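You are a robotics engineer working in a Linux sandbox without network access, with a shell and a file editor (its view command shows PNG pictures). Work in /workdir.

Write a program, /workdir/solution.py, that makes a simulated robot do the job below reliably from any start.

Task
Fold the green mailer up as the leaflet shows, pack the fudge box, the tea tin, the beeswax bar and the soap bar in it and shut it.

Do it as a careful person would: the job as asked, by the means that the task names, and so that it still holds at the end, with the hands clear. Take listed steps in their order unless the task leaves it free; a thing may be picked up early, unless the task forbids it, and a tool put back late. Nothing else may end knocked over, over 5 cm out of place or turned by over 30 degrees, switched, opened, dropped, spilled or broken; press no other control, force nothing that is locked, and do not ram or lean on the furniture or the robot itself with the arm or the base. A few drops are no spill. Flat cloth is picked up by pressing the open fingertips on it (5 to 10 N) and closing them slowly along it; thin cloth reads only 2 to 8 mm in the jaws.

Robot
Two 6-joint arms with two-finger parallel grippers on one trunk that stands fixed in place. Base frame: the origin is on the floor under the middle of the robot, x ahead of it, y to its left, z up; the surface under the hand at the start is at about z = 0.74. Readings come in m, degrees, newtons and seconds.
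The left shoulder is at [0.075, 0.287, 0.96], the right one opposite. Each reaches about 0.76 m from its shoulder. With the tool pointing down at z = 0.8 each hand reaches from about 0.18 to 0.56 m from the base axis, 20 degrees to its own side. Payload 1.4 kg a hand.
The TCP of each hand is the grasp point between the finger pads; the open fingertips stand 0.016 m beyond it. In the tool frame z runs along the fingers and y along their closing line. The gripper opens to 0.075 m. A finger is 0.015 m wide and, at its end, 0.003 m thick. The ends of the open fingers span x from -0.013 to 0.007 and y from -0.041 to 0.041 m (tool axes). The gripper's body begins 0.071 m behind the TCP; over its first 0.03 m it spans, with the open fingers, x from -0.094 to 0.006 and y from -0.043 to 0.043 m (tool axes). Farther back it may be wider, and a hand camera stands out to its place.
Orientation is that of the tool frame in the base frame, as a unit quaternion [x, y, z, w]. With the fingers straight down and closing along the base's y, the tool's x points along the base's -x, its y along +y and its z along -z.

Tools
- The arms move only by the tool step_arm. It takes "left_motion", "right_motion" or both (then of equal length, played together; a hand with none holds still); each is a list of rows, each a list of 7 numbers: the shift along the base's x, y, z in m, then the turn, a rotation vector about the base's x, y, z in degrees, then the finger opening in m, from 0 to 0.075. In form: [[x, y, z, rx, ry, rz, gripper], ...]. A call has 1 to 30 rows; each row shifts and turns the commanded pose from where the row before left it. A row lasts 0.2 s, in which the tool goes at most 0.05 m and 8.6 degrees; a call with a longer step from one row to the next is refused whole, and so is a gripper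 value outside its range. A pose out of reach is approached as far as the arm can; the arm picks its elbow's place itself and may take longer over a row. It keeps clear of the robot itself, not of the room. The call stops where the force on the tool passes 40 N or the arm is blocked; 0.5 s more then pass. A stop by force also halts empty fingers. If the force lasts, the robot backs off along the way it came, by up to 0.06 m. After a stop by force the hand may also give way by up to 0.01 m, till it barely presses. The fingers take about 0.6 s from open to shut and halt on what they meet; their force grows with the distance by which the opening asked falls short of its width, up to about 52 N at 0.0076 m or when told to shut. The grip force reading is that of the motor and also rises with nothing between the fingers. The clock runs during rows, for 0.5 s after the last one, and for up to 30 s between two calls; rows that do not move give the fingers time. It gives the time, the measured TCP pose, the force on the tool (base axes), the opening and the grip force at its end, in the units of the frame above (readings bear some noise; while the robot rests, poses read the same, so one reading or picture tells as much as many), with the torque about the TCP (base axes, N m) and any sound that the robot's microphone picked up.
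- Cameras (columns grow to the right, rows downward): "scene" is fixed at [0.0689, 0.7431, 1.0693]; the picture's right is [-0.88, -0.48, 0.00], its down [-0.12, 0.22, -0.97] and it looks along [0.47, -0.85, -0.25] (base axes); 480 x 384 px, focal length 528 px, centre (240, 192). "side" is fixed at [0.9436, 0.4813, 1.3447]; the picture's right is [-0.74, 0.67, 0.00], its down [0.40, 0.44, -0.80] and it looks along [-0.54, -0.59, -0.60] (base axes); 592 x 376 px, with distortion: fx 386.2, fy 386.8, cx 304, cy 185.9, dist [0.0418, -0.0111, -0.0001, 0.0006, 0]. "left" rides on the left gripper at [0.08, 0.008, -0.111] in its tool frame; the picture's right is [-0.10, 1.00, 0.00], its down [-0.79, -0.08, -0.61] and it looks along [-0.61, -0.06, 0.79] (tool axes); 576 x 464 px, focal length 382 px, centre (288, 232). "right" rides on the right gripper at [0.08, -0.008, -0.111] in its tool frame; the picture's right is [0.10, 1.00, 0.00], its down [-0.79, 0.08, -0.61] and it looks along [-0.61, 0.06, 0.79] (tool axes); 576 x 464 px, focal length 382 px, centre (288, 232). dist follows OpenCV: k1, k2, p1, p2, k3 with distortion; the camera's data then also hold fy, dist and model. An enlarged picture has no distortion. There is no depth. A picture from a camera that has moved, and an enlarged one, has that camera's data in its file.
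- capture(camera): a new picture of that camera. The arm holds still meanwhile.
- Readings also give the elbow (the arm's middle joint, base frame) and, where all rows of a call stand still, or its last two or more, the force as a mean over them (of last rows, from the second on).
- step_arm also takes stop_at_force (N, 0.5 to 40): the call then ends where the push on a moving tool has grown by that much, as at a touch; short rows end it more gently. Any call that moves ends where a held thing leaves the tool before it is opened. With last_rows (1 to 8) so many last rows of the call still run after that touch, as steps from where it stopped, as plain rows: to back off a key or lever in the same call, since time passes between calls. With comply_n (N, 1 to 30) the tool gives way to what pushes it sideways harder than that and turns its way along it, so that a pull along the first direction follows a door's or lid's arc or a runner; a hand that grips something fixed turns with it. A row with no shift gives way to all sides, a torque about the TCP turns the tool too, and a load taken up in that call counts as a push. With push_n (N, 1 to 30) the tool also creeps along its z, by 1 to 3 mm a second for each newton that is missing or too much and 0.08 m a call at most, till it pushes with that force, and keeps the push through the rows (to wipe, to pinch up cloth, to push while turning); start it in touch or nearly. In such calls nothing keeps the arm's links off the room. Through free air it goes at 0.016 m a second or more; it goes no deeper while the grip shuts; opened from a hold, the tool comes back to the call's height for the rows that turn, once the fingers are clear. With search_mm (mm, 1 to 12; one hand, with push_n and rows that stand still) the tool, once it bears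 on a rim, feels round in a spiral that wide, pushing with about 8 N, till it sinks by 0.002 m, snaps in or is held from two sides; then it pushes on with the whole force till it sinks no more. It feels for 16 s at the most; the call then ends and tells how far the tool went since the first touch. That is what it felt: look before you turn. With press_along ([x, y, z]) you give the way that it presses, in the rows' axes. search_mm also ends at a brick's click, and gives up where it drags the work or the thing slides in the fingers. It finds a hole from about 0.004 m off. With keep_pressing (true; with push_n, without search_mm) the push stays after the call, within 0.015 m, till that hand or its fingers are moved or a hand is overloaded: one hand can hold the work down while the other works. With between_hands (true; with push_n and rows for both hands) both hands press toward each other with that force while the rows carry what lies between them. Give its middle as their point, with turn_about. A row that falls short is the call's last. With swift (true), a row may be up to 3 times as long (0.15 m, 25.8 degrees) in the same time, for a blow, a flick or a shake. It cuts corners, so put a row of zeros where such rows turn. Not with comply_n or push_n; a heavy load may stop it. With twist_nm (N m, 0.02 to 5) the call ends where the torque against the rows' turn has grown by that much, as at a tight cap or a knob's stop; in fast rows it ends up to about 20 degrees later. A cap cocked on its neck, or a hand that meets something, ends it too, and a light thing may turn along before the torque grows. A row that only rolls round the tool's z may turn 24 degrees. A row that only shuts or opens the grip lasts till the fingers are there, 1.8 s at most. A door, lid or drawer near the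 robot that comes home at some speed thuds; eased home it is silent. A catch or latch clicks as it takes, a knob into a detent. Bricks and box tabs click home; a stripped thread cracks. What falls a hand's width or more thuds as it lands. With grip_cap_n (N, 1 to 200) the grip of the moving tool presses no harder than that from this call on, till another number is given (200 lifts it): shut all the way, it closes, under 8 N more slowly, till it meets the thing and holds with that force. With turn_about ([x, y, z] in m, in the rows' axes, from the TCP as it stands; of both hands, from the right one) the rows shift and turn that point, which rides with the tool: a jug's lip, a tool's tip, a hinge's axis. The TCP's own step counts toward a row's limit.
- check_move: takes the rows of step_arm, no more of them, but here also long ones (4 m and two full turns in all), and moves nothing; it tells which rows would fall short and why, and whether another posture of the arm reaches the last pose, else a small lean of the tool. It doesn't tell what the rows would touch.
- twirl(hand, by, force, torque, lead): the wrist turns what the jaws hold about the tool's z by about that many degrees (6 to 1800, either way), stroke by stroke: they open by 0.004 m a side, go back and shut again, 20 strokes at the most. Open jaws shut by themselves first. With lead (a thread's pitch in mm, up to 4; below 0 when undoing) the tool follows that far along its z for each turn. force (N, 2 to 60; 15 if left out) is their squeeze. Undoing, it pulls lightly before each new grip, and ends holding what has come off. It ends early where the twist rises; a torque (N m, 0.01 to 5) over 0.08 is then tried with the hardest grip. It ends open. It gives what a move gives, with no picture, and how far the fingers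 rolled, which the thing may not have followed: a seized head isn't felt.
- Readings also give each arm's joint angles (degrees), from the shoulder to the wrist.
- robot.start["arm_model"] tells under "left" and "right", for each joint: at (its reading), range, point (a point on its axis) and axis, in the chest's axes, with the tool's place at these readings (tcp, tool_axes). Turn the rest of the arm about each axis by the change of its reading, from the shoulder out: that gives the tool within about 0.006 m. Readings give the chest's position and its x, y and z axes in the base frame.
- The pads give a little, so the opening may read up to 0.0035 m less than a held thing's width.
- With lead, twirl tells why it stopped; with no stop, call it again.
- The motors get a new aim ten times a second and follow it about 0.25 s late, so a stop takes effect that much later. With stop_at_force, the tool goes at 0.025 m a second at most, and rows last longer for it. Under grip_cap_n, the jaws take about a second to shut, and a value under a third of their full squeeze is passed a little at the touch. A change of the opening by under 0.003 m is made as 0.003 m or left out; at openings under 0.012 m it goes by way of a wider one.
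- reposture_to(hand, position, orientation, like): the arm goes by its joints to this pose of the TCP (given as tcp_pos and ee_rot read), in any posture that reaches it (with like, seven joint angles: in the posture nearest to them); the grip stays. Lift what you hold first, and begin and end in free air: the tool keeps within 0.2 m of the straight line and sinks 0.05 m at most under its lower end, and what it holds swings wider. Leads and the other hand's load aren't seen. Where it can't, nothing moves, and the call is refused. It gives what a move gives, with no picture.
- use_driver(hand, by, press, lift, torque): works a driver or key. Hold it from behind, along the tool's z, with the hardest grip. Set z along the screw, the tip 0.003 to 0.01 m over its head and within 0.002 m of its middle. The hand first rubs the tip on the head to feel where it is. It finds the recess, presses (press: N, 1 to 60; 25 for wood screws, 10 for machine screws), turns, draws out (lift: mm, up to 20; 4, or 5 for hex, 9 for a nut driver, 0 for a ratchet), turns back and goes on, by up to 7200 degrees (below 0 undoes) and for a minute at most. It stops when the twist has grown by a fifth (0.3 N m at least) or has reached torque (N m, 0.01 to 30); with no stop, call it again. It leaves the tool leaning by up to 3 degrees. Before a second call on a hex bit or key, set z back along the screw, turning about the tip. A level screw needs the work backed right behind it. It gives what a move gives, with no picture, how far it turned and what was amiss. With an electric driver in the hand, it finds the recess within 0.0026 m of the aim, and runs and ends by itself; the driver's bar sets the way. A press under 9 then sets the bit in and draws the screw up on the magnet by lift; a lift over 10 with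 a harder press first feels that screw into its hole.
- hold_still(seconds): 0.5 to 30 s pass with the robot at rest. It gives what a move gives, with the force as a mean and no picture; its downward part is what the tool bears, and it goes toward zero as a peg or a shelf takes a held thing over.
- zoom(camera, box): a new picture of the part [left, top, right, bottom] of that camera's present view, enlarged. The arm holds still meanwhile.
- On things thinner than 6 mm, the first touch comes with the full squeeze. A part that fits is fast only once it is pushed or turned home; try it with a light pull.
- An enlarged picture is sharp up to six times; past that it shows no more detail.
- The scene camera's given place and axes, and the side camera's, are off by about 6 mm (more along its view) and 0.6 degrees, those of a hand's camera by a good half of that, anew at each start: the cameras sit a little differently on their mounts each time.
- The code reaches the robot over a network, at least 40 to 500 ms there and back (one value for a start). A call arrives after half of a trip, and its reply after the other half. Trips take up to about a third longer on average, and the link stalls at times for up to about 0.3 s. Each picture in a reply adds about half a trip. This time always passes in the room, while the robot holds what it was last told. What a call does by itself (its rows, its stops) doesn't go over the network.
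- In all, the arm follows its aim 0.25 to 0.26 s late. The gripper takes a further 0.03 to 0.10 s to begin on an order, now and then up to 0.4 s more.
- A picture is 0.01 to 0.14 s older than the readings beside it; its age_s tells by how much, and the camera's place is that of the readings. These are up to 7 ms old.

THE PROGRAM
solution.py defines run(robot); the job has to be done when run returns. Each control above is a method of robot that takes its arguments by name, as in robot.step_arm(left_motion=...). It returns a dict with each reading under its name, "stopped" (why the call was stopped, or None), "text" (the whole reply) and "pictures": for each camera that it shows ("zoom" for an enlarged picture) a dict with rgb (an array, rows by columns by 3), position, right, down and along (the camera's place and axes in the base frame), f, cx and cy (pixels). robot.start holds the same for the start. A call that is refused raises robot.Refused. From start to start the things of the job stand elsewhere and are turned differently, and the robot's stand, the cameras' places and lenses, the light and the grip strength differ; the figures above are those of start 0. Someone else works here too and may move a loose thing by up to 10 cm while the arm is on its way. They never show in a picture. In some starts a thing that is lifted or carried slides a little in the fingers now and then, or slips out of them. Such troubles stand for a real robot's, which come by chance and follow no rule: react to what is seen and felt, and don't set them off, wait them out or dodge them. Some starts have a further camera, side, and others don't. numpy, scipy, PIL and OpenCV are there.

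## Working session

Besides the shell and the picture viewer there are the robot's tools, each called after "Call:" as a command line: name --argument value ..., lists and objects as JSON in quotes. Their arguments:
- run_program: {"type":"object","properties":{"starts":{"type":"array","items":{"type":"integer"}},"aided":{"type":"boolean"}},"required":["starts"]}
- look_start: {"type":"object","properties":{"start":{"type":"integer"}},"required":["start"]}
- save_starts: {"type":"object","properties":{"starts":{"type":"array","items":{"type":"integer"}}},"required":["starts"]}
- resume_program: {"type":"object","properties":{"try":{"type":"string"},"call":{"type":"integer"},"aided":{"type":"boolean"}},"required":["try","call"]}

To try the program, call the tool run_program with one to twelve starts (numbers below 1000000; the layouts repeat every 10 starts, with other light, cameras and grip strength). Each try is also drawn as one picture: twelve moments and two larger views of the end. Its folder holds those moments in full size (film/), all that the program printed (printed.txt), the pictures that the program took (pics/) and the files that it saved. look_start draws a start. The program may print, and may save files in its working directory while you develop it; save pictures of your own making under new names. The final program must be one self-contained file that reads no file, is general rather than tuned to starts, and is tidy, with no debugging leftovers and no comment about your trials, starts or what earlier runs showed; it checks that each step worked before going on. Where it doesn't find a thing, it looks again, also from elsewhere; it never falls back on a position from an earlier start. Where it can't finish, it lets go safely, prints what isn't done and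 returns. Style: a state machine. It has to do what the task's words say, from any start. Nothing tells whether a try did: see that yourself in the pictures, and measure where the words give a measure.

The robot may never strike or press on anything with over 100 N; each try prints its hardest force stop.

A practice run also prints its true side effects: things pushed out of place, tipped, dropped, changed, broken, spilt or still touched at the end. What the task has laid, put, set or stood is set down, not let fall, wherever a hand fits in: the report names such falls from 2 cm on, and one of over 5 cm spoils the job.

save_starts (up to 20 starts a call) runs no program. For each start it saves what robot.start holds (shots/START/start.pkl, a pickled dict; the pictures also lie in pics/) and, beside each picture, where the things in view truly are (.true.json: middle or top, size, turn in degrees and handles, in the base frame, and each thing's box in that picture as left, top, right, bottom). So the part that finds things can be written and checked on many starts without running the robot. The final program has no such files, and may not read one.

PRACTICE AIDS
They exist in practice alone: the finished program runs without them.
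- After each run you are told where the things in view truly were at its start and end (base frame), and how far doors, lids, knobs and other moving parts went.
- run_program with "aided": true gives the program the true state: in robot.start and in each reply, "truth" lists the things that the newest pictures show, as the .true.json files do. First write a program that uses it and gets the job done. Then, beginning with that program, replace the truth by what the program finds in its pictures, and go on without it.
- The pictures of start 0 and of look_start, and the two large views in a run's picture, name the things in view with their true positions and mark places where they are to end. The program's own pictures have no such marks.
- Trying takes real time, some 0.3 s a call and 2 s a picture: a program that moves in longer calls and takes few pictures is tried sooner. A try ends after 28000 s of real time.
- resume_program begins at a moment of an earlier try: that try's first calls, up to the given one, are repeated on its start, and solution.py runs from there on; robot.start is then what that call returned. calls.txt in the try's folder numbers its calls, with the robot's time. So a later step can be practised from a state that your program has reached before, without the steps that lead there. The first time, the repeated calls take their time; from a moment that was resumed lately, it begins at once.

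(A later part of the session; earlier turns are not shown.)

View /workdir/runs/103_start69/film.png

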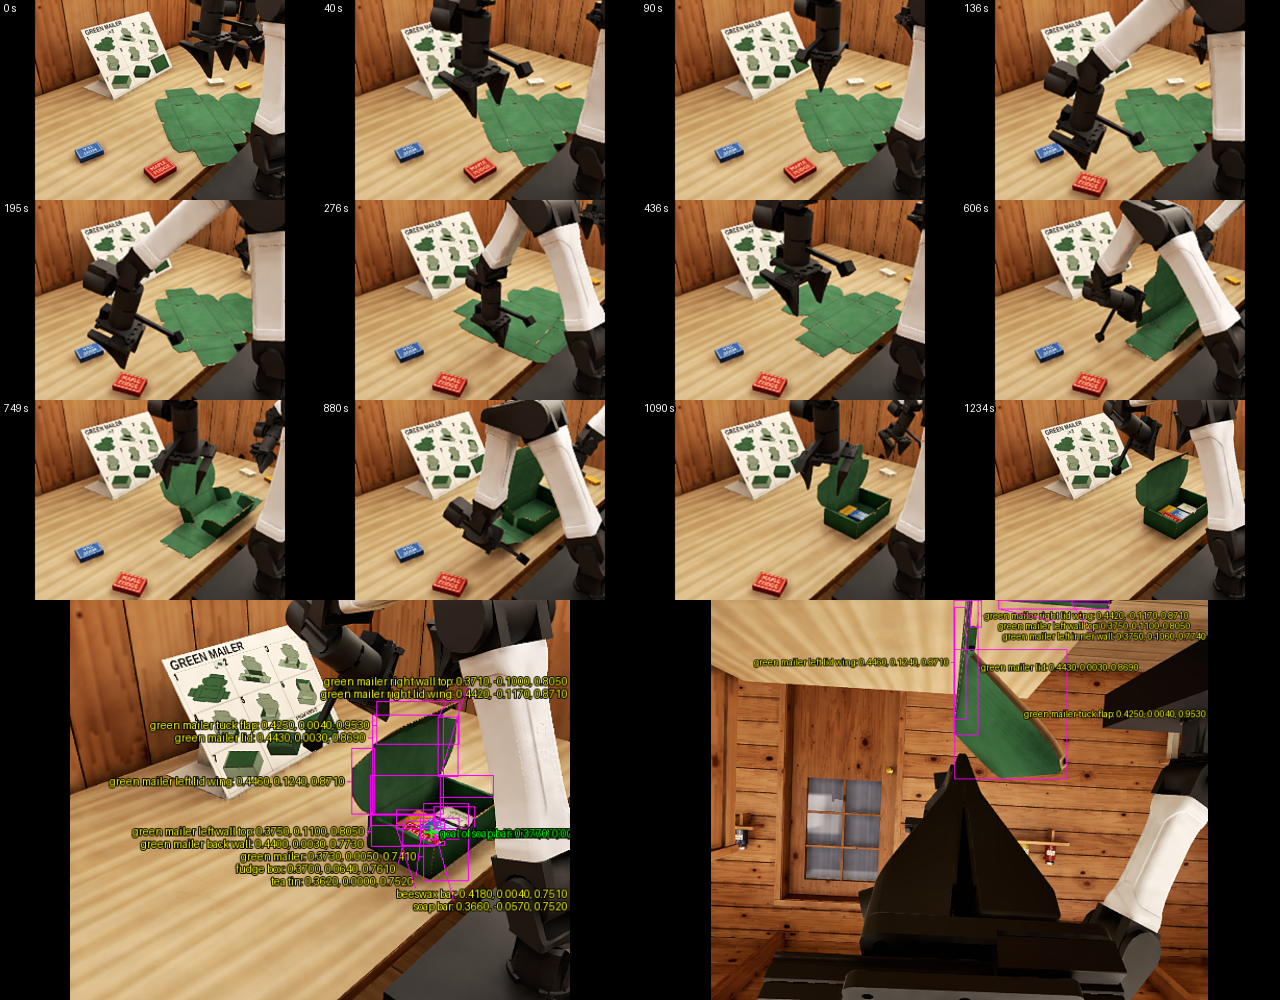

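```bash
cd /workdir; for s in 64 65 66 69; do ls -lt --time-style=full-iso runs/103_start$s/*.pkl | head -1 | awk '{print $7, $9}'; done; ./lv 103_start64 583 612 150 | cut -d'|' -f1,2 | sed 's/ [LR]\(top\|fE\|bE\|outer\|inner\)=[0-9]*//g'; ./lv 103_start65 537 570 150 | sed 's/ [LR]\(top\|fE\|bE\|outer\|inner\)=[0-9]*//g' | head -20;  ./lv 103_start66 193 215 170 | sed 's/ [LR]\(top\|fE\|bE\|outer\|inner\)=[0-9]*//g'; ./lv 103_start64 381 405 170 | sed 's/ [LR]\(fE\|bE\)=[0-9]*//g'| tail -14
```

```text
10:03:25.331239162 runs/103_start64/c_621.pkl
10:00:54.412577279 runs/103_start65/c_578.pkl
10:05:11.276586668 runs/103_start66/c_806.pkl
10:02:47.300581405 runs/103_start69/c_629.pkl
 [584] .pinch travel l | 384 -4 741 -89.0 Lwing=84 tuck=50 front=89 back=90
 [585] .pinch l [-106.5 -9.3 139.6] m[1 -3 -3] r1 g40.0 F4/0 | 384 -4 741 -89.0 Lwing=84 tuck=50 front=89 ba
 [588] .pinch l [-99.9 34.6 126.1] m[2 0 1] r0 g40.0 F4/0 | 384 -4 741 -89.0 Lwing=84 tuck=50 back=90 front=
 [589] .pinch l [-101.4 36.3 126.8] m[1 2 2] r0 g2.0 F4/60 | 384 -9 741 -90.0 Lwing=83 tuck=50 back=90 front
 [590] .squeeze_tuck travel r | 384 -9 741 -90.0 Lwing=83 tuck=50 Rwing=83 back=90
 [591] .squeeze_tuck r [19.5 66.1 222.1] m[0 0 2] r0 g24.9 F2/0 | 384 -9 741 -90.0 Lwing=83 tuck=50 Rwing=83
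 [592] .squeeze_tuck r [18.5 66.3 209.1] m[-2 5 1] r1 g33.8 P[0 -1 0] F7/0 | 384 -9 741 -90.0 Lwing=83 tuck=60 Rwin
 [593] .squeeze_tuck r [18.8 65.3 205.6] m[-1 6 5] r2 g38.8 P[-1 -1 -4] F6/0 | 384 -9 741 -90.0 Lwing=83 tuck=69 Rw
 [594] .squeeze_tuck r [17.6 63.3 197.6] m[-2 6 6] r2 g38.9 P[-1 -1 -7] F7/1 | 384 -9 741 -90.0 Lwing=83 tuck=88 Rw
 [595] .squeeze_tuck r [17.7 62.6 189.9] m[-2 7 5] r2 g36.1 P[-1 -1 -9] F8/0 | 384 -9 741 -90.0 Lwing=83 tuck=107 Rwing=83
 [596] .squeeze_tuck r [20.5 54.1 172.4] m[0 -1 -7] r1 g33.8 P[0 1 -7] F8/3 | 384 -9 741 -90.0 Lwing=83 tuck=130 Rwing=83 
 [597] .squeeze_tuck r [22.1 55.6 168.9] m[2 1 -7] r1 g30.7 P[0 0 -5] F5/3 | 383 -10 741 -90.0 Lwing=83 tuck=137 Rwing=83 
 [598] .squeeze_tuck l [-100.4 36.1 126.7] m[2 2 1] r0 g18.0 F2/0 | 383 -10 741 -90.0 Lwing=83 tuck=138 Rwing=83 Lf
 [599] .squeeze_tuck l [-113.2 -26.2 154.6] m[-2 3 2] r0 g18.0 F4/0 | 383 -10 741 -90.0 tuck=138 Rwing=83 Lwing=83 
 [601] .squeeze_tuck travel l | 383 -10 741 -90.0 tuck=138 Rwing=83 Lwing=83 back=90
 [602] .shut_lid r [23. 40.7 166.1] m[3 4 -6] r1 g31.4 P[0 -1 -1] F6/2 | 383 -10 741 -91.0 tuck=137 lid=6 Rwing=83 Lwing=83 back=91 Rin
 [603] .shut_lid r [22.2 9.5 157.4] m[2 11 4] r2 g31.4 P[-1 -1 -3] F6/2 | 379 -11 741 -91.0 tuck=135 lid=20 Rwing=83 Lwing=83 back=91
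 [604] .shut_lid r [21.7 -19. 134.1] m[2 9 9] r2 g31.5 P[-4 2 -7] F4/4 | 379 -11 741 -91.0 tuck=135 lid=40 Rwing=87 front=89 
 [605] .shut_lid r [21.1 -28.8 119.4] m[1 6 8] r2 g31.5 P[-4 3 -7] F7/3 | 379 -11 741 -91.0 tuck=135 lid=50 Rwing=88 front=89
 [606] .shut_lid r [20.4 -39.6 98.3] m[0 0 0] r1 g31.5 P[-1 0 -2] F5/4 | 379 -11 741 -91.0 tuck=133 lid=64 front=89 Rwing=88 
 [607] .shut_lid r [19.9 -43. 86.1] m[0 0 -1] r0 g31.6 P[1 -1 -1] F5/4 | 379 -11 741 -91.0 tuck=132 lid=71 front=89 Rwing=89 
 [608] .shut_lid r [22.2 -54.9 88.1] m[2 -7 -4] r2 g31.0 P[-1 1 -3] F5/4 | 379 -11 741 -91.0 tuck=98 lid=80 front=89 Rwing=89
 [609] .press_home r [24.4 -55.7 75.2] m[4 -14 -8] r3 g14.4 P[0 1 -3] F5/0 | 382 -11 741 -91.0 tuck=91 front=89 lid=88 Rwing=89
 [610] .press_home r [24.7 -55.4 70. ] m[5 -12 -5] r3 g14.3 P[-2 2 -7] F8/0 | 382 -11 741 -91.0 front=89 tuck=89 lid=91 Rwing=89 Rinner
 [611] .press_home r [23.8 -54.4 69.9] m[4 -11 4] r3 g14.1 P[-4 2 -17] F20/0 | 382 -11 741 -91.0 front=89 tuck=89 lid=91 Rwing=89 Rinne
 [612] .press_home r [23.1 -55. 69.9] m[3 -11 4] r3 g14.0 P[-4 2 -23] F26/0 | 382 -11 741 -91.0 front=89 tuck=88 lid=91 Rwing=89 Rinner
 [538] .pinch travel l | 371 -1 741 -90.0 Lwing=83 tuck=49 front=89 back=90
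 [539] .pinch l [-105.6 -7.5 141.7] m[2 -1 -2] r1 g39.5 F3/0 | 371 -1 741 -90.0 Lwing=83 tuck=49 front=89 ba
 [541] .pinch l [-100.9 33.4 126.1] m[1 -1 1] r0 g39.5 F4/0 | 371 -1 741 -90.0 Lwing=83 tuck=49 back=90 fron
 [542] .pinch l [-101.6 34.1 125.3] m[0 -1 0] r0 g2.1 F3/52 | 370 -3 741 -91.0 Lwing=82 tuck=49 back=90 fron
 [543] .squeeze_tuck travel r | 370 -3 741 -91.0 Lwing=82 tuck=49 Rwing=82 back=90
 [544] .squeeze_tuck r [18.3 64.9 215.4] m[-2 4 5] r2 g36.7 F2/0 | 370 -3 741 -91.0 Lwing=82 tuck=55 Rwing=8
 [550] .squeeze_tuck r [18.3 64.7 205.9] m[-2 5 9] r2 g39.6 P[0 -1 -2] F5/0 | 370 -3 741 -91.0 Lwing=82 tuck=71 Rwi
 [551] .squeeze_tuck r [20.1 60.4 199.5] m[0 1 4] r1 g39.6 P[0 -1 -4] F4/0 | 370 -3 741 -91.0 Lwing=82 tuck=85 Rwin
 [552] .squeeze_tuck r [20.9 59.6 190.7] m[1 2 -1] r1 g39.6 P[0 0 -5] F6/0 | 370 -3 741 -91.0 Lwing=82 tuck=101 Rwing=82 L
 [553] .squeeze_tuck r [20.3 58.5 185.2] m[0 2 0] r1 g36.9 P[0 -1 -6] F8/1 | 370 -3 741 -91.0 Lwing=82 tuck=112 Rwing=82 L
 [554] .squeeze_tuck r [20.8 56.4 180.5] m[1 1 1] r0 g34.1 P[0 0 -5] F7/1 | 370 -3 741 -91.0 Lwing=82 tuck=118 Rwing=82 Lb
 [555] .squeeze_tuck r [20.8 57.2 178.5] m[1 2 2] r1 g31.6 P[0 0 -6] F7/3 | 370 -3 741 -91.0 Lwing=82 tuck=123 Rwing=82 Lb
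 [556] .squeeze_tuck l [-100.8 34.7 125.6] m[1 0 0] r0 g18.1 F3/0 | 370 -3 741 -91.0 Lwing=82 tuck=123 Rwing=82 LfE
 [557] .squeeze_tuck l [-111.6 -26.5 157.6] m[0 2 4] r1 g18.1 F6/0 | 370 -3 741 -91.0 tuck=123 Rwing=82 Lwing=82 Lb
 [559] .squeeze_tuck travel l | 370 -3 741 -91.0 tuck=123 Rwing=82 Lwing=82 back=90
 [560] .shut_lid r [20.3 35.3 171.7] m[0 -1 0] r1 g31.5 P[1 0 -3] F7/1 | 370 -3 741 -91.0 tuck=127 lid=9 Rwing=82 Lwing=82 back=91 Rinn
 [561] .shut_lid r [20.1 1.1 156.9] m[0 3 4] r1 g31.5 P[0 0 -4] F6/3 | 370 -3 741 -91.0 tuck=127 lid=27 Rwing=82 Lwing=82 back=91 fr
 [562] .shut_lid r [20.5 -27.1 128.8] m[0 1 4] r0 g31.9 P[-2 2 -6] F5/4 | 370 -3 741 -91.0 tuck=125 lid=48 Rwing=88 front=89 
 [563] .shut_lid r [20.2 -39.3 109.2] m[0 -4 -2] r1 g31.9 P[-1 1 -3] F7/4 | 370 -3 741 -91.0 tuck=123 lid=61 Rwing=88 front=89
 [564] .shut_lid r [21.5 -44.3 92.5] m[1 -4 -6] r2 g31.9 P[2 -1 0] F4/4 | 370 -3 741 -91.0 tuck=121 lid=71 front=89 Rwing=89 
 [193] blank [388 10] -87 | 393 8 742 -87.0 
== recalibrate @193
 [195] .tour travel lr | 393 8 742 -87.0 
 [196] .tour l [74.5 -79.2 81.7] m[1 1 2] r0 g74.9 F8/0 | 393 8 742 -87.0 
 [200] .tour l [-92.5 7.9 100.4] m[-2 1 0] r1 g74.9 F2/0 | 393 8 742 -87.0 
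 [203] .tour l [-92.5 -24. 70.4] m[0 1 0] r1 g74.9 F5/0 | 393 8 742 -87.0 
 [205] .tour l [-107.4 63.6 66. ] m[5 6 -4] r2 g74.9 F7/0 | 393 8 742 -87.0 
!! recalibrate: something is in the way of a hand
== recalibrate @210
 [211] .back_off l [-109.4 58.8 64. ] m[3 2 -6] r1 g74.9 F8/0 | 393 8 742 -87.0 
 [212] .back_off l [-110. 58.5 63.5] m[3 1 -6] r1 g74.9 F2/0 | 393 8 742 -87.0 
 [213] .back_off l [-89.4 145.2 110.6] m[33 70 -5] r19 g74.9 F22/0 | 393 8 742 -87.0 
 [214] .back_off l [-95.9 131.8 186.9] m[27 57 -7] r14 g74.9 F4/0 | 393 8 742 -87.0 
 [394] .raise_side r [55.9 -66.6 38.7] m[1 3 -1] r1 g2.3 P[0 0 -9] F12/60 ; l [-217.5 -17.6 19.8] m[-3 -3 -5] r1 g0.0 F5/46 | 399 -9 747 -91.0 t5 Linner=6 front=90
 [395] .raise_side l [-178.5 -0.7 78.5] m[0 -1 -1] r1 g0.0 P[1 0 1] F5/46 | 399 -9 744 -91.0 t2 Linner=10 Ltop=11 front=87 Rinner=91 Rtop=89 Router=90 Louter=38 Lf
 [396] .raise_side r [55.9 -62.8 38.9] m[1 3 -1] r1 g2.3 P[0 0 -12] F12/60 ; l [-130.5 12.9 102.4] m[0 -3 -4] r1 g0.0 P[0 0 1] F4/46 | 399 -9 742 -91.0 Linner=6 Ltop=7 Rf
 [397] .raise_side l [-110.7 13.9 102. ] m[-1 -2 -2] r1 g12.9 P[1 0 0] F4/0 | 399 -9 742 -91.0 Linner=6 Ltop=6 front=91 Louter=87 Rinner=91 Rtop=89 Router=90
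 [398] .roll_side l [-93.2 19.9 75.4] m[1 4 5] r1 g59.5 P[1 0 -3] F6/0 ; r [56.3 -63.8 39. ] m[1 3 0] r1 g2.3 P[0 0 -10] F10/60 | 399 -9 741 -91.0 Ltop=37 Linner=14 Loute
 [399] .end_roll l [-89.4 14.6 11.7] m[9 -2 1] r2 g31.8 P[-3 0 -2] F6/1 | 399 -9 742 -91.0 Linner=63 Louter=89 Ltop=98 front=89 Rinner=91 Rtop=89 Rou
 [400] .press_tabs l [-102.9 12.3 11.8] m[2 -6 -5] r1 g8.5 F6/60 | 398 -6 742 -90.0 Louter=90 Linner=105 Ltop=76 front=89 Rinner=91 Rtop=88 Router=90
 [401] .carry l [-102. 28.2 11. ] m[0 -9 -6] r2 g8.4 F7/60 ; r [54.6 -51.7 38.4] m[-2 -1 -1] r1 g2.4 P[0 1 -10] F12/60 | 411 -7 741 -91.0 Louter=90 Linner=104
 [402] .press_tabs l [-104.3 11. 11.6] m[1 -7 -5] r1 g9.3 F5/4 | 411 -7 741 -91.0 Louter=90 Linner=103 Ltop=77 front=90 Rinner=91 Rtop=88 Router=90
 [403] heard: click, click | stopped in row 14 (left hand): the arm was blocked (reset) [-0.5, 1.2, 3.5] [0.5, 0.5, 0.3]
 [404] .end_roll l [-97.7 18.5 18.4] m[4 -1 0] r1 g30.5 F7/1 | 412 -7 742 -91.0 Linner=90 Louter=90 Ltop=90 front=90 Rinner=91 Rtop=88 Router=90
 [405] .end_roll l [-105.8 -10.2 78.1] m[-1 -11 -13] r3 g30.5 F5/0 | 412 -7 742 -91.0 Ltop=90 Louter=90 Linner=90 front=90 Rinner=91 Rtop=88 Router=9
!! roll sides: the arm stopped short: stopped in row 14 (left hand): the 
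== roll_sides @405
```

```bash
cd /workdir; cat dev/e_rig.py; sed -n 1,60p dev/i_goods.py
```

```text
# ---------------------------------------------------------------- the robot

HIGH = 0.975
JOINT_STEP = np.radians([5, 5, 6, 8, 8, 8])


class Trouble(Exception):
    """A step did not work."""


class Stop:
    """A point on a hand's way: the fingertips' frame, their opening, and the force they should exert."""

    def __init__(self, frame, grip=None, force=(0, 0, 0), torque=(0, 0, 0)):
        self.frame = Frame(frame.origin, frame.axes * [1, np.sign(np.linalg.det(frame.axes)), 1])
        self.grip, self.load = grip, np.r_[force, torque].astype(float)


def raised(stop, height):
    return Stop(stop.frame.shifted(height * Z), stop.grip)


def withdrawn(stop, length):
    return Stop(stop.frame @ Frame((0, 0, -length)), stop.grip)


class Rig:
    """Moves the arms by their true fingertip frames, and takes pictures with corrected cameras."""

    def __init__(self, robot):
        self.robot = robot
        self.arms = {name: Arm(name, robot.start) for name in SIDE}
        self.left, self.right = self.arms.values()
        self.fixed = {name: {k: v for k, v in picture.items() if k != "rgb"} | {"size": picture["rgb"].shape[1::-1]}
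                      for name, picture in robot.start["pictures"].items() if name not in SIDE}
        self.corrections = {name: np.zeros(6) for name in self.fixed}
        self.clicks, self.slips, self.table_colours = 0, 0, {}

    def other(self, arm):
        return self.right if arm is self.left else self.left

    def absorb(self, reply):
        self.clicks += sum(line.count("click") for line in reply["text"].splitlines() if line.startswith("heard"))
        for arm in self.arms.values():
            arm.read(reply)

    def row(self, arm, angles, grip, load):
        """The row that takes the arm's command on to a new aim."""
        arm.sense = np.clip(arm.sense + (angles - arm.wanted) / 0.004, -1, 1)
        arm.wanted, arm.grip, arm.load = angles, grip, load
        jacobian = arm.jacobian(arm.wanted)[1]
        command = arm.wanted + arm.trim + arm.drag * arm.sense + jacobian.T @ arm.load / STIFFNESS
        arm.command = np.clip(command, arm.range[:, 0] + 0.005, arm.range[:, 1] - 0.005)
        frame = arm.chain(arm.command)[0]
        step = (frame @ TIP.inverse()).minus(arm.sent @ TIP.inverse())
        arm.sent = frame
        return np.r_[step[:3], np.degrees(step[3:]), arm.grip]

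    def send(self, aims, **options):
        """Take the arms through their aims (joint angles, opening, load), a row each; tells how many were passed."""
        rows, origin = {arm.name + "_motion": [] for arm in aims}, []
        for count, together in enumerate(zip(*aims.values())):
            steps = [self.row(arm, *aim) for arm, aim in zip(aims, together)]
            parts = int(max(max(np.linalg.norm(s[:3]) / 0.048, np.linalg.norm(s[3:6]) / 8.4) for s in steps)) + 1
            origin += [count] * parts
            for motion, step in zip(rows.values(), steps):
                motion += [[*map(float, step[:6] / parts), float(step[6])]] * parts
        for i in range(0, len(origin), 30):
            reply = self.robot.step_arm(**{name: motion[i:i + 30] for name, motion in rows.items()}, **options)
            self.absorb(reply)
            lost = re.search(r"row (\d+) \((\w+) hand\).*left the tool", reply["stopped"] or "")
            if lost and (self.arms[lost[2]].grip > 0 or self.arms[lost[2]].gap > 0.0008):
                self.slips += 1
                for arm in self.arms.values():
                    arm.sent = arm.reading
                return origin[min(i + int(lost[1]), len(origin)) - 1]
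            if reply["stopped"] or "out of reach" in reply["text"]:
                for arm in self.arms.values():
                    if reply["stopped"] or arm in aims and not arm.load.any():
                        arm.lose_track()
                raise Trouble(f"the arm stopped short: {reply['stopped'] or 'out of reach'}")
        return origin[-1] + 1

    def move(self, ways, speed=0.15, rest=1, **options):
        """Take each arm through its stops; the arms pass their stops together. `speed` is in m/s."""
        ways = {arm: way if isinstance(way, list) else [way] for arm, way in ways.items()}
        plans = {arm: [] for arm in ways}
        lasts = {arm: Stop(arm.goal, arm.grip, *arm.load.reshape(2, 3)) for arm in ways}
        for stops in zip(*ways.values()):
            count = 1
            for last, stop in zip(lasts.values(), stops):
                step = stop.frame.minus(last.frame)
                length = max(np.linalg.norm(step[:3]), 0.2 * np.linalg.norm(step[3:]), 0.003 * np.linalg.norm(stop.load - last.load))
                length = max(length, abs(stop.grip - last.grip) / 2 if stop.grip and last.grip else 0)
                count = max(count, int(np.ceil(length / (0.2 * speed) - 0.05)))
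            for arm, stop in zip(ways, stops):
                last, plan = lasts[arm], plans[arm]
                grip = last.grip if stop.grip is None else stop.grip
                for share in np.arange(1, count + 1) / count:
                    load = last.load + share * (stop.load - last.load)
                    q, miss = arm.angles_for(last.frame.blend(stop.frame, share), plan[-1][0] if plan else None, load)
                    if miss > 0.012 and share == 1:
                        raise Trouble(f"the {arm.name} hand cannot reach {stop.frame.origin.round(3)}")
                    plan.append((q, last.grip + share * (grip - last.grip) if grip and last.grip else grip, load))
                lasts[arm] = Stop(stop.frame, grip, *stop.load.reshape(2, 3))
        self.play(plans, rest, **options)

    def travel(self, stops, rest=0):
        """Swing each arm to a stop through free air, joint by joint."""
        for arm in stops:
            self.resume(arm)
        ends = {arm: arm.posture(stop.frame) for arm, stop in stops.items()}
        if any(miss > 0.008 for _, miss in ends.values()):
            raise Trouble("a hand cannot reach its place")
        count = 1 + int(max(np.abs((q - arm.wanted) / JOINT_STEP).max() for arm, (q, _) in ends.items()))
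        self.play({arm: [(q, arm.grip if stops[arm].grip is None else stops[arm].grip, np.zeros(6))
                         for q in arm.sweep(end, count)] for arm, (end, _) in ends.items()}, rest)

    def play(self, plans, rest, **options):
        """Run through each arm's aims and stay for `rest` rows; go on where open fingers have merely lost touch."""
        plans = {arm: plan + plan[-1:] * rest for arm, plan in plans.items()}
        for _ in range(4):
            total, passed = len(next(iter(plans.values()))), self.send(plans, **options)
            if passed == total:
                return
            plans = {arm: plans.get(arm, [(arm.wanted, arm.grip, arm.load)] * total)[passed:] for arm in self.arms.values()}
        raise Trouble("the fingers keep losing touch")

    def resume(self, arm, beyond=0.004):
        """In free air: give an arm that is astray its command outright, since rows that fall short leave that unknown."""
        if arm.miss >= beyond:
            arm.sent = arm.chain(arm.command)[0]
            tcp = arm.sent @ TIP.inverse()
            self.absorb(self.robot.reposture_to(
                hand=arm.name, position=tcp.origin.tolist(), orientation=Rotation.from_matrix(tcp.axes).as_quat().tolist(),
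                like=np.degrees(np.insert(arm.command, 2, 0)).tolist()))

    def settle(self, *arms, within=0.001):
        """In free air: correct the commands till the fingertips are where they are wanted."""
        before = {arm: (arm.trim.copy(), arm.drag.copy()) for arm in arms}
        for arm in arms:
            self.resume(arm)
        for _ in range(4):
            astray = [arm for arm in arms if arm.miss > within]
            if not astray:
                return
            for arm in astray:
                arm.learn()
            self.play({arm: [(arm.wanted, arm.grip, arm.load)] for arm in astray}, 1)
        if max(arm.miss for arm in arms) > 0.006:
            for arm in arms:
                arm.trim, arm.drag = before[arm]
            raise Trouble("something is in the way of a hand")

    def pinch(self, spots, back=0.045, aside=0.0, rise=0.03):
        """Bring each hand's open fingers from `back` and `aside` round the card at its spot, and shut them on it."""
        ready = {arm: Stop(withdrawn(spot, back).frame.shifted(aside * arm.side * Y), spot.grip) for arm, spot in spots.items()}
        self.travel({arm: raised(withdrawn(spot, 0.005), rise) for arm, spot in ready.items()})
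        self.move(ready, 0.15, rest=2)
        self.settle(*spots, within=0.003)
        self.move(spots, 0.08)
        self.move({arm: Stop(spot.frame, SHUT) for arm, spot in spots.items()}, rest=4)
        self.check_pinch(*spots)

    def check_pinch(self, *arms):
        for arm in arms:
            if not 0.0009 < arm.gap < 0.007:
                raise Trouble(f"the {arm.name} hand has not got the card")

    def back_off(self):
        """Unload the low hands, then open them, and draw them out and up."""
        spots = {arm: Stop(arm.tip if arm.load.any() else arm.goal, np.clip(arm.gap + 0.008, 0.03, OPEN))
                 for arm in self.arms.values() if arm.goal.origin[2] < HIGH - 0.005 or arm.gap < 0.02}
        if spots:
            self.move({arm: Stop(spot.frame) for arm, spot in spots.items()}, 0.1, rest=2)
            self.move(spots, 0.1, rest=3, grip_cap_n=200)
        for arm, spot in spots.items():
            out = withdrawn(spot, 0.05)
            for stop in (out, raised(out, np.clip(HIGH - out.frame.origin[2], 0, 0.08))):
                with suppress(Trouble):
                    self.move({arm: stop}, 0.1, rest=0)

    def look(self, arm):
        """A view from the arm's own camera; it notes the joints, for learning the arm's errors."""
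        picture = self.robot.capture(camera=arm.name)["pictures"][arm.name]
        arm.q = arm.solve(camera_frame(picture) @ arm.mount.inverse(), arm.q)[0]
        view = View(picture, arm.tip @ arm.true_mount(arm.error), (0.0015, np.radians(0.3)))
        view.q, view.lag, view.gap = arm.q.copy(), arm.command - arm.q, arm.gap
        view.hide(arm.tip @ finger_hulls(arm.gap), 16)
        view.hide(self.other(arm).hulls(), 6)
        if arm.name not in self.table_colours:
            self.table_colours[arm.name] = view.lightest_wood()
        view.table_colour = self.table_colours[arm.name]
        return view

    def watch(self, name, points=None):
        """A view from a fixed camera, enlarged to hold `points`."""
        camera = self.fixed[name]
        frame = camera_frame(camera).nudged(self.corrections[name])
        box = np.r_[0, 0, camera["size"]]
        if points is not None:
            local = frame.inverse() @ points
            pixels = local[:, :2] / np.maximum(local[:, 2:], 0.05) * camera["f"] + [camera["cx"], camera["cy"]]
            low, high = np.maximum(pixels.min(0) - 8, 0), np.minimum(pixels.max(0) + 8, camera["size"])
            if (high - low > 20).all():
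                box = np.r_[low, high]
        picture = self.robot.zoom(camera=name, box=[int(b) for b in box])["pictures"]["zoom"]
        view = View(picture, frame, (0.001, np.radians(0.1)))
        view.hide(self.left.hulls() + self.right.hulls(), 6)
        return view


# ---------------------------------------------------------------- the goods

SIDES = np.array([X, Y, -X, -Y])


class Good:
    """A flat thing to be packed. Its frame lies under its middle, with x along its length.

    `tint` picks out its colour from the logarithms of red, green and blue; `solid` tells that its sides share it.
    `slot` is its x, y, heading and bank in the mailer's frame, and `lean` the slant of the grip that gets it there.
    From there it is slid toward the lid by `slide`, with what lies behind it, which leaves the tuck flap room.
    """

    def __init__(self, name, size, tint, solid, slot, lean, slide=0):
        self.name, self.size, self.tint, self.solid = name, vec(*size) * MM, tint, solid
        self.slot, self.lean, self.slide = slot, lean, slide * MM
        self.frame, self.packed, self.nudges = None, False, 0

    def hold(self, lean, bank=0):
        """Where the fingertips are when they hold it, in its own frame."""
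        return Frame((0, 0, self.size[2] - GRIP_DEPTH), aim(0, lean, bank))

    def corners(self, frame):
        return frame @ ((CUBE + Z) * self.size / 2)

    def shade(self, view, least=0):
        """Where a view shows its colour."""
        shade = np.float32(np.clip(self.tint(*view.tones.transpose(2, 0, 1)), least, 1))
        return cv2.morphologyEx(cv2.GaussianBlur(shade, (0, 0), 0.7), cv2.MORPH_CLOSE, np.ones((5, 5)))

    def contrasts(self, view, shade, origins, axes, width):
        """For each placement, how well points along the four edges stand out, and which of them are in sight."""
        half, count = self.size / 2, len(origins)
        rim = (SIDES[:, None] + np.linspace(-0.85, 0.85, 10)[:, None] * np.roll(SIDES, 1, 0)[:, None]) * half
        probes = rim[:, :, None] + SIDES[:, None, None] * vec(-1, -0.4, 0.4, 1)[:, None] * width
        facing = np.einsum("nji,nj->ni", axes, view.frame.origin - origins) @ SIDES.T > np.abs(SIDES) @ half
        local = probes + np.where(facing & self.solid, 0, self.size[2])[..., None, None, None] * Z
        values, seen = view.sample(shade, local.reshape(count, -1, 3) @ axes.transpose(0, 2, 1) + origins[:, None])
        seen = seen.reshape(count, 4, -1, 4).all(-1)
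        return values.reshape(count, 4, -1, 4) @ vec(0.5, 0.5, -0.5, -0.5) * seen, seen

    def locate(self, view, frame, reach, spin):
        """The best place on the table within `reach` (m) and `spin` (degrees) of a guess, and how clearly it shows."""
        shade, steps = self.shade(view, view.glare * self.solid), vec(5 * MM, 5 * MM, np.radians(10))
        counts = np.ceil(vec(reach, reach, np.radians(spin)) / steps)
        for width in (12 * MM, 4 * MM, 2 * MM, 2 * MM):
            nudges = np.stack(np.meshgrid(*[np.arange(-n, n + 1) for n in counts]), -1).reshape(-1, 3) * steps
            origins, axes = frame @ (nudges * (X + Y)), frame.axes @ Rotation.from_rotvec(nudges * Z).as_matrix()
            best = np.argmax(self.contrasts(view, shade, origins, axes, width)[0].sum((1, 2)))
            frame, steps, counts = Frame(origins[best], axes[best]), steps / 2.5, (3, 3, 3)
        (contrast,), (seen,) = self.contrasts(view, shade, frame.origin[None], frame.axes[None], 6 * MM)
        edges = sorted(np.median(c[s]) for c, s in zip(contrast, seen) if s.sum() > 2)
        return frame, min(edges[-3 if self.solid else 0], 1.5 * self.presence(view, frame)) if len(edges) > 2 else 0

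    def presence(self, view, frame):
        """How much of its colour a view shows at a place."""
        spread = np.linspace(-0.45, 0.45, 9)
        points = np.stack(np.meshgrid(spread, spread, (0.3 if self.solid else 1, 1)), -1).reshape(18, 9, 3) * self.size
```

View /workdir/runs/103_start66/film.png

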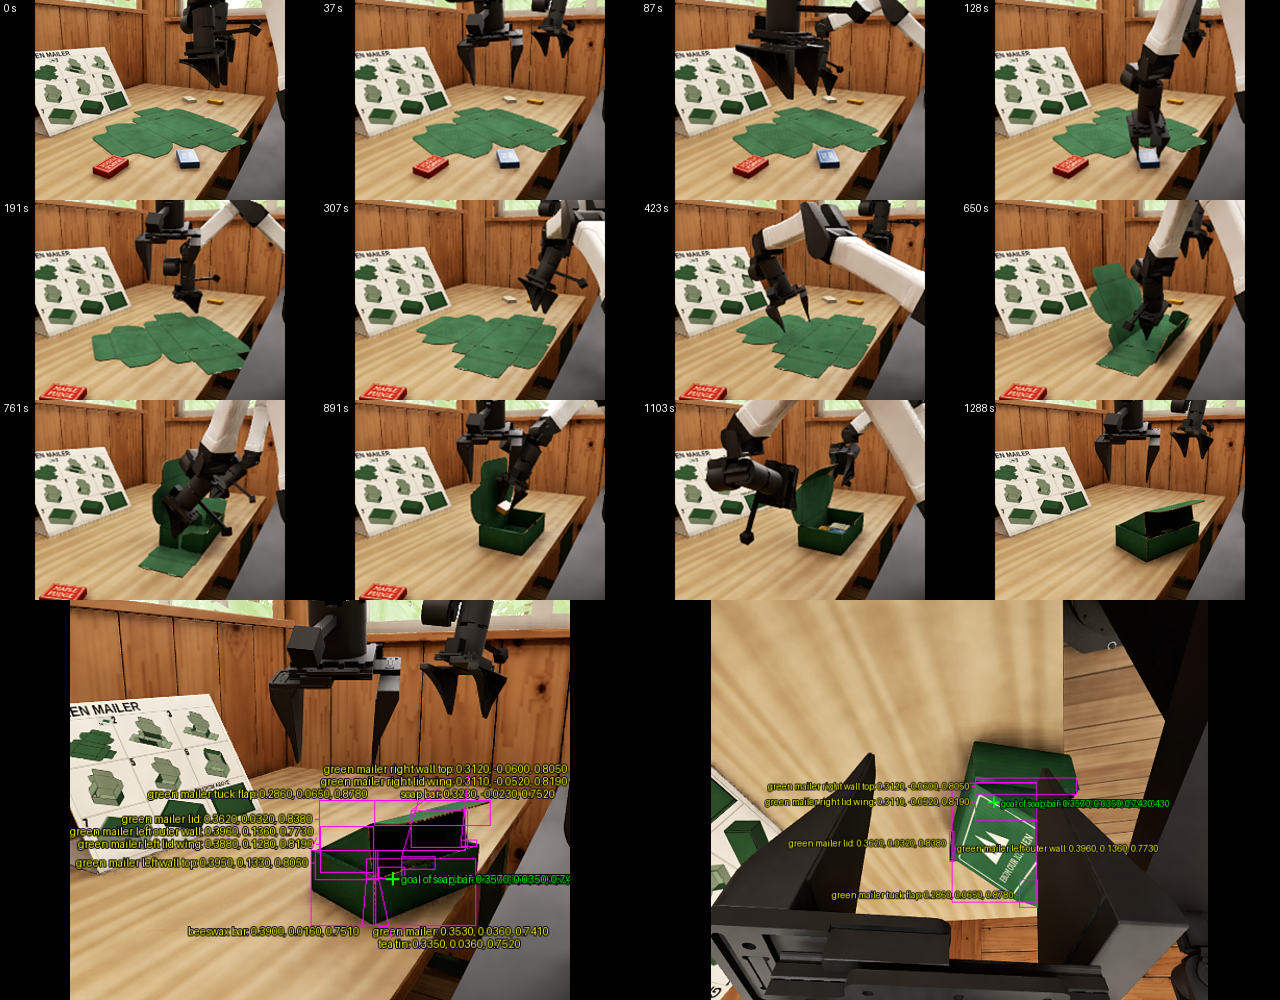

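```bash
cd /workdir; cat dev/b_arm.py; sed -n 1,20p dev/f_calib.py; grep -n "def tour" -A22 dev/f_calib.py; grep -n "def list_goods" -A14 dev/i_goods.py; sed -n 204,215p runs/103_start66/calls.txt | cut -c1-200
```

```text
# ---------------------------------------------------------------- the arms

SIDE = {"left": 1, "right": -1}
JOINTS = [0, 1, 3, 4, 5, 6]
TIP = Frame((0, 0, 0.016))
WRIST = vec(-0.044, 0, -0.182)
BODY_EDGE = vec(0.006, 0, -0.087)                 # the front edge of the gripper's body, from the fingertips
OPEN, SHUT = 0.075, 0.0
TRUNK = vec(0.162, 0.85)                          # the x and z of the trunk's upper front edge
STIFFNESS = vec(80, 80, 80, 10, 10, 10)           # N m per radian, joint by joint
DRAG = np.radians([0.2, 0.8, 0.55, 0.33, 0.38, 0.48])  # how far a joint trails its command
FLEX = np.radians([0.06, 0.05, 0.1, 0.66, 0.6, 0.6])    # radians per N m, unseen by the readings
LINK_MASS = (1.2, 0.9, 0.6, 0.8)

# The arm's error terms and their spreads: joint zeros, sag, backlash, base and camera mount.
ZERO, SAG, LASH, BASE, MOUNT = (slice(6 * k, 6 * k + 6) for k in range(5))
ERROR_SPREAD = np.r_[np.radians([0.7, 0.7, 0.7, 3, 3, 3]), np.radians([0.01, 0.06, 0.1, 0.4, 0.3, 0.01]),
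                     np.radians([0.1] * 6), [0.015] * 3, np.radians([0.8] * 3),
                     [0.003] * 3, np.radians([0.4] * 3)]


def finger_hulls(gap):
    """Convex pieces of the fingers and their rail, in the fingertip frame."""
    sections = [(0.0, -0.006, 0.003), (-0.018, -0.022, 0.007), (-0.046, -0.05, 0.014),
                (-0.066, -0.094, 0.023), (-0.088, -0.094, 0.023)]
    hulls = [[(x, side * (gap / 2 + y), z) for z, back, thick in pair for x in (0.006, back) for y in (0, thick)]
             for side in (1, -1) for pair in zip(sections, sections[1:])]
    hulls.append([(x, y, z) for x in (0.008, -0.096) for y in (-0.05, 0.05) for z in (-0.074, -0.106)])
    return np.array(hulls)


class Arm:
    """One arm: its kinematics as read, and the errors that lie between reading and truth."""

    def __init__(self, name, start):
        model, chest = start["arm_model"][name], vec(*start["chest position"])
        self.name, self.side = name, SIDE[name]
        self.at = np.radians(model["at"])[JOINTS]
        self.range = np.radians(model["range"])[JOINTS]
        self.points = np.array(model["point"])[JOINTS] + chest
        self.axes = np.array([unit(a) for a in np.array(model["axis"])[JOINTS]])
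        self.rest = Frame(model["tcp"] + chest, orthonormal(np.array(model["tool_axes"]).T)) @ TIP
        self.error = np.zeros(30)
        self.read(start)
        self.mount = self.reading.inverse() @ camera_frame(start["pictures"][name])
        self.lose_track()
        self.sense, self.trim, self.drag = np.zeros(6), np.zeros(6), DRAG.copy()
        self.doubt = np.tile(np.diag(np.radians([0.4, 0.2]) ** 2), (6, 1, 1))
        self.grip = self.gap

    def lose_track(self):
        """Take the readings for the command, which is not known exactly."""
        self.sent, self.command, self.wanted = self.reading, self.q.copy(), self.q.copy()
        self.load = np.zeros(6)

    def read(self, reply):
        name = self.name
        self.reading = Frame(reply[name + "_tcp_pos"], Rotation.from_quat(reply[name + "_ee_rot"]).as_matrix()) @ TIP
        self.q = self.solve(self.reading, np.radians(reply[name + "_joint angles"])[JOINTS])[0]
        self.gap = reply[name + "_finger_gap"]

    def chain(self, q):
        """The fingertip frame, and each joint's point and axis, at joint angles q."""
        axes, shift = np.eye(3), np.zeros(3)
        points, lines = np.empty((6, 3)), np.empty((6, 3))
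        for j, (line, point, angle) in enumerate(zip(self.axes, self.points, q - self.at)):
            points[j], lines[j] = axes @ point + shift, axes @ line
            axes = axes @ rot(line * angle)
            shift = points[j] - axes @ point
        return Frame(shift, axes) @ self.rest, points, lines

    def jacobian(self, q):
        tip, points, lines = self.chain(q)
        return tip, np.vstack([np.cross(lines, tip.origin - points).T, lines.T])

    def solve(self, goal, q, offset=0.0):
        """Joint angles for a fingertip frame, and by how much they miss it (m); at a joint's end the turn gives way."""
        weight, (low, high) = vec(1, 1, 1, 0.05, 0.05, 0.05), self.range.T + offset + [[0.01], [-0.01]]
        for _ in range(40):
            tip, jacobian = self.jacobian(q)
            miss, jacobian = goal.minus(tip) * weight, jacobian * weight[:, None]
            step = np.zeros(6)
            for _ in range(2):
                jacobian = jacobian * ~((q <= low) & (step < 0) | (q >= high) & (step > 0))
                step = np.linalg.solve(jacobian.T @ jacobian + 1e-6 * np.eye(6), miss @ jacobian)
            if np.abs(step).max() < 2e-5:
                break
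            q = np.clip(q + step * min(1, 0.4 / np.abs(step).max()), low, high)
        return q, np.linalg.norm(miss)

    def gravity(self, q):
        tip, points, lines = self.chain(q)
        centres = [points[1:3].mean(0), points[2:4].mean(0), points[4], tip @ vec(-0.044, 0, -0.116)]
        weights = 9.8 * np.array(LINK_MASS)[:, None] * (np.arange(6) <= np.array([[1], [2], [3], [5]]))
        arms = np.array(centres)[:, None] - points
        return (weights * (arms[..., 0] * lines[:, 1] - arms[..., 1] * lines[:, 0])).sum(0)

    def footing(self, error):
        axes = rot(error[BASE][3:])
        return Frame(self.points[0] - axes @ self.points[0] + error[BASE][:3], axes)

    def true_tip(self, q, lag, error, torque=None):
        torque = self.gravity(q) if torque is None else torque
        bent = q + error[ZERO] + error[SAG] * torque + error[LASH] * np.tanh(lag / 0.002)
        return self.footing(error) @ self.chain(bent)[0]

    def true_mount(self, error):
        return self.mount.nudged(error[MOUNT])

    @property
    def tip(self):
        """Where the fingertips truly are."""
        return self.true_tip(self.q - self.flex(self.q, self.load), self.command - self.q, self.error)

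    @property
    def goal(self):
        """Where the fingertips are meant to be."""
        return self.true_tip(self.wanted - self.flex(self.wanted, self.load), np.zeros(6), self.error)

    @property
    def miss(self):
        """How far the fingertips are from their goal (m); a degree counts as a good millimetre and a half."""
        step = self.tip.minus(self.goal)
        return max(np.linalg.norm(step[:3]), np.linalg.norm(step[3:]) / 11)

    @property
    def push(self):
        """The force that the fingertips exert, judged by how far the joints stay behind."""
        levers = self.jacobian(self.q)[1][:3].T / STIFFNESS[:, None]
        return self.load[:3] + np.linalg.lstsq(levers, self.wanted - self.q, rcond=None)[0]

    def hulls(self):
        """Convex pieces that hold the whole arm."""
        tip, (_, shoulder, elbow, knuckle, motor, _) = self.tip, self.chain(self.q)[1]
        wrist, palm, eye = tip @ np.array([WRIST, (-0.044, 0, -0.125), self.mount.origin])
        limbs = [(shoulder, elbow, 0.06), (elbow, knuckle, 0.06), (knuckle, wrist, 0.04), (wrist, palm, 0.032),
                 (wrist, wrist + 0.07 * unit(motor - wrist), 0.034), (palm, eye, 0.007), (eye, eye, 0.025)]
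        return [*(tip @ finger_hulls(self.gap)), *(np.r_[a + r * CUBE, b + r * CUBE] for a, b, r in limbs)]

    def flex(self, q, load):
        """How far the links bend back behind the joints' readings under a load."""
        return FLEX * (load @ self.jacobian(q)[1]) if load.any() else 0

    def angles_for(self, goal, near=None, load=np.zeros(6)):
        """The joint readings that put the fingertips truly at `goal`, and the miss (m)."""
        near = self.wanted if near is None else near
        offset = self.error[ZERO] + self.error[SAG] * self.gravity(near)
        q, miss = self.solve(self.footing(self.error).inverse() @ goal, near + offset, offset)
        return q - self.error[ZERO] - self.error[SAG] * self.gravity(q - offset) + self.flex(q, load), miss

    def sweep(self, end, count):
        """Joint angles on the way to `end`, lifted where the fingertips would sag."""
        way = np.linspace(self.wanted, end, count + 1)
        tips = [self.chain(q)[0] for q in way]
        heights = np.linspace(tips[0].origin[2], tips[-1].origin[2], count + 1)
        return [self.solve(tip.shifted((height - tip.origin[2]) * Z), q)[0] if height > tip.origin[2] + 0.001 else q
                for q, tip, height in zip(way, tips, heights)][1:]

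    def learn(self):
        """In free air: revise each joint's offset and drag from where it has come to rest."""
        short = self.wanted - self.q
        for j, sense in enumerate(self.sense):
            doubt, cause = self.doubt[j] + np.diag(np.radians([0.1, 0.05]) ** 2), vec(1, sense)
            gain = doubt @ cause / (cause @ doubt @ cause + np.radians(0.12) ** 2)
            self.doubt[j] = doubt - np.outer(gain, cause @ doubt)
            self.trim[j], self.drag[j] = (self.trim[j], self.drag[j]) + gain * np.clip(short[j], -0.015, 0.015)
        self.drag = np.clip(self.drag, 0.3 * DRAG, 2 * DRAG)
        self.sense = np.where(np.abs(short) > 0.001, np.sign(short), self.sense)

    def outreach(self, frame):
        """The frame, tilted away from the shoulder as far as the arm needs to reach it in comfort."""
        axis = np.cross(unit((frame.origin - self.points[0]) * vec(1, 1, 0)), Z)
        tilted = [Frame(frame.origin, turn(axis, tilt) @ frame.axes) for tilt in range(0, 52, 3)]
        return max(tilted, key=lambda option: min(self.slack(option), 8))

    def posture(self, goal):
        """As angles_for, whatever the arm's present posture."""
        bearing = -self.side * azimuth(goal @ WRIST - self.points[0])
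        seeds = [np.radians([bearing, 40, 80, 50, yaw, roll]) for yaw in (45, 90, 135) for roll in (-80, 0, 80)]
        return self.angles_for(goal, max(seeds, key=lambda q: np.trace(self.chain(q)[0].axes.T @ goal.axes)))

    def slack(self, goal):
        """The least distance of a joint from its end at `goal` (degrees); negative if out of reach."""
        q, miss = self.posture(goal)
        if miss > 0.0002:
            return -1000 * miss
        return np.degrees(min(np.abs(q[:, None] - self.range).min(), q[2] - np.radians(50)))

    def comfort(self, goal):
        """The slack at `goal`, or less if the hand comes near the trunk."""
        parts = goal @ np.array([self.mount.origin, WRIST, (-0.08, 0.04, -0.09), (-0.08, -0.04, -0.09)])
        room = np.hypot(*np.maximum(parts[:, ::2] - TRUNK, 0).T).min() - 0.04
        return min(self.slack(goal), room / 0.003)


# ---------------------------------------------------------------- learning the arms' errors

# How the left hand looks at the blank: heading, lean, bank, height, and the x and y of the aim from the blank's middle.
SURVEY_POSES = [(-45, -10, 0, 0.18, 0, 0), (-90, 0, 15, 0.12, -0.04, 0.08), (-125, 10, -15, 0.08, 0, -0.04),
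                (-70, 25, -10, 0.1, 0.05, 0), (-10, 15, 20, 0.08, -0.04, -0.06), (30, 0, -15, 0.1, 0.02, 0.08),
                (0, -15, 0, 0.07, -0.05, 0.1), (-60, 0, -25, 0.07, 0.06, 0.1)]


class Survey:
    """Views of the flat blank, from which the errors of the arms and the fixed cameras are found."""
    SCATTER = np.r_[[0.0004] * 3, [0.0015] * 3]
    FIXED_SPREAD = np.r_[[0.007] * 3, np.radians([0.6] * 3)]

    def __init__(self, rig):
        self.rig, self.places, self.sights = rig, [], []
        self.tips = {name: [] for name in SIDE}

    def begin(self, mailer):
52:    def tour(self, poses):
53-        """Look at the blank from several poses with each hand, learning after each look."""
54-        rig = self.rig
55-        aside = {arm: Stop(Frame((0.3, arm.side * 0.36, HIGH), aim(0, 5)), OPEN) for arm in rig.arms.values()}
56-        rig.travel(aside)
57-        for arm in rig.arms.values():
58-            for pose in poses:
59-                stop = self.stand(arm, *pose)
60-                if stop:
61-                    rig.move({arm: stop}, 0.2, rest=2)
62-                    rig.settle(arm, within=0.002)
63-                    self.add(arm.name, rig.look(arm))
64-                    self.solve()
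65-            rig.move({arm: aside[arm]}, 0.2, rest=0)
66-
67-    def count(self, name):
68-        return sum(sight[0] == name for sight in self.sights)
69-
70-    def misses(self, name, error, places):
71-        """How far one camera's sights are from what the error terms predict, in spreads."""
72-        arm, rows = self.rig.arms.get(name), []
73-        if arm:
74-            mount = arm.true_mount(error)
139:def list_goods():
140-    """In the order of packing."""
141-    return [Good("beeswax bar", (70, 36, 17), yellow, True, (3, 40, 90, -22), 20),
142-            Good("tea tin", (74, 50, 18), azure, True, (2, -21, 0, 0), 27, slide=12),
143-            Good("soap bar", (72, 46, 18), white, False, (61, -6, 0, -8), 23),
144-            Good("fudge box", (78, 52, 18), crimson, True, (-60, -7, 0, 10), 27)]
204 314.3 s capture
205 318.1 s step_arm
206 318.8 s reposture_to
207 319.8 s step_arm
208 320.8 s step_arm
209 321.7 s step_arm
210 322.7 s step_arm
211 323.9 s step_arm
212 325.2 s step_arm
213 326.4 s step_arm
214 327.8 s step_arm
215 328.6 s reposture_to
```

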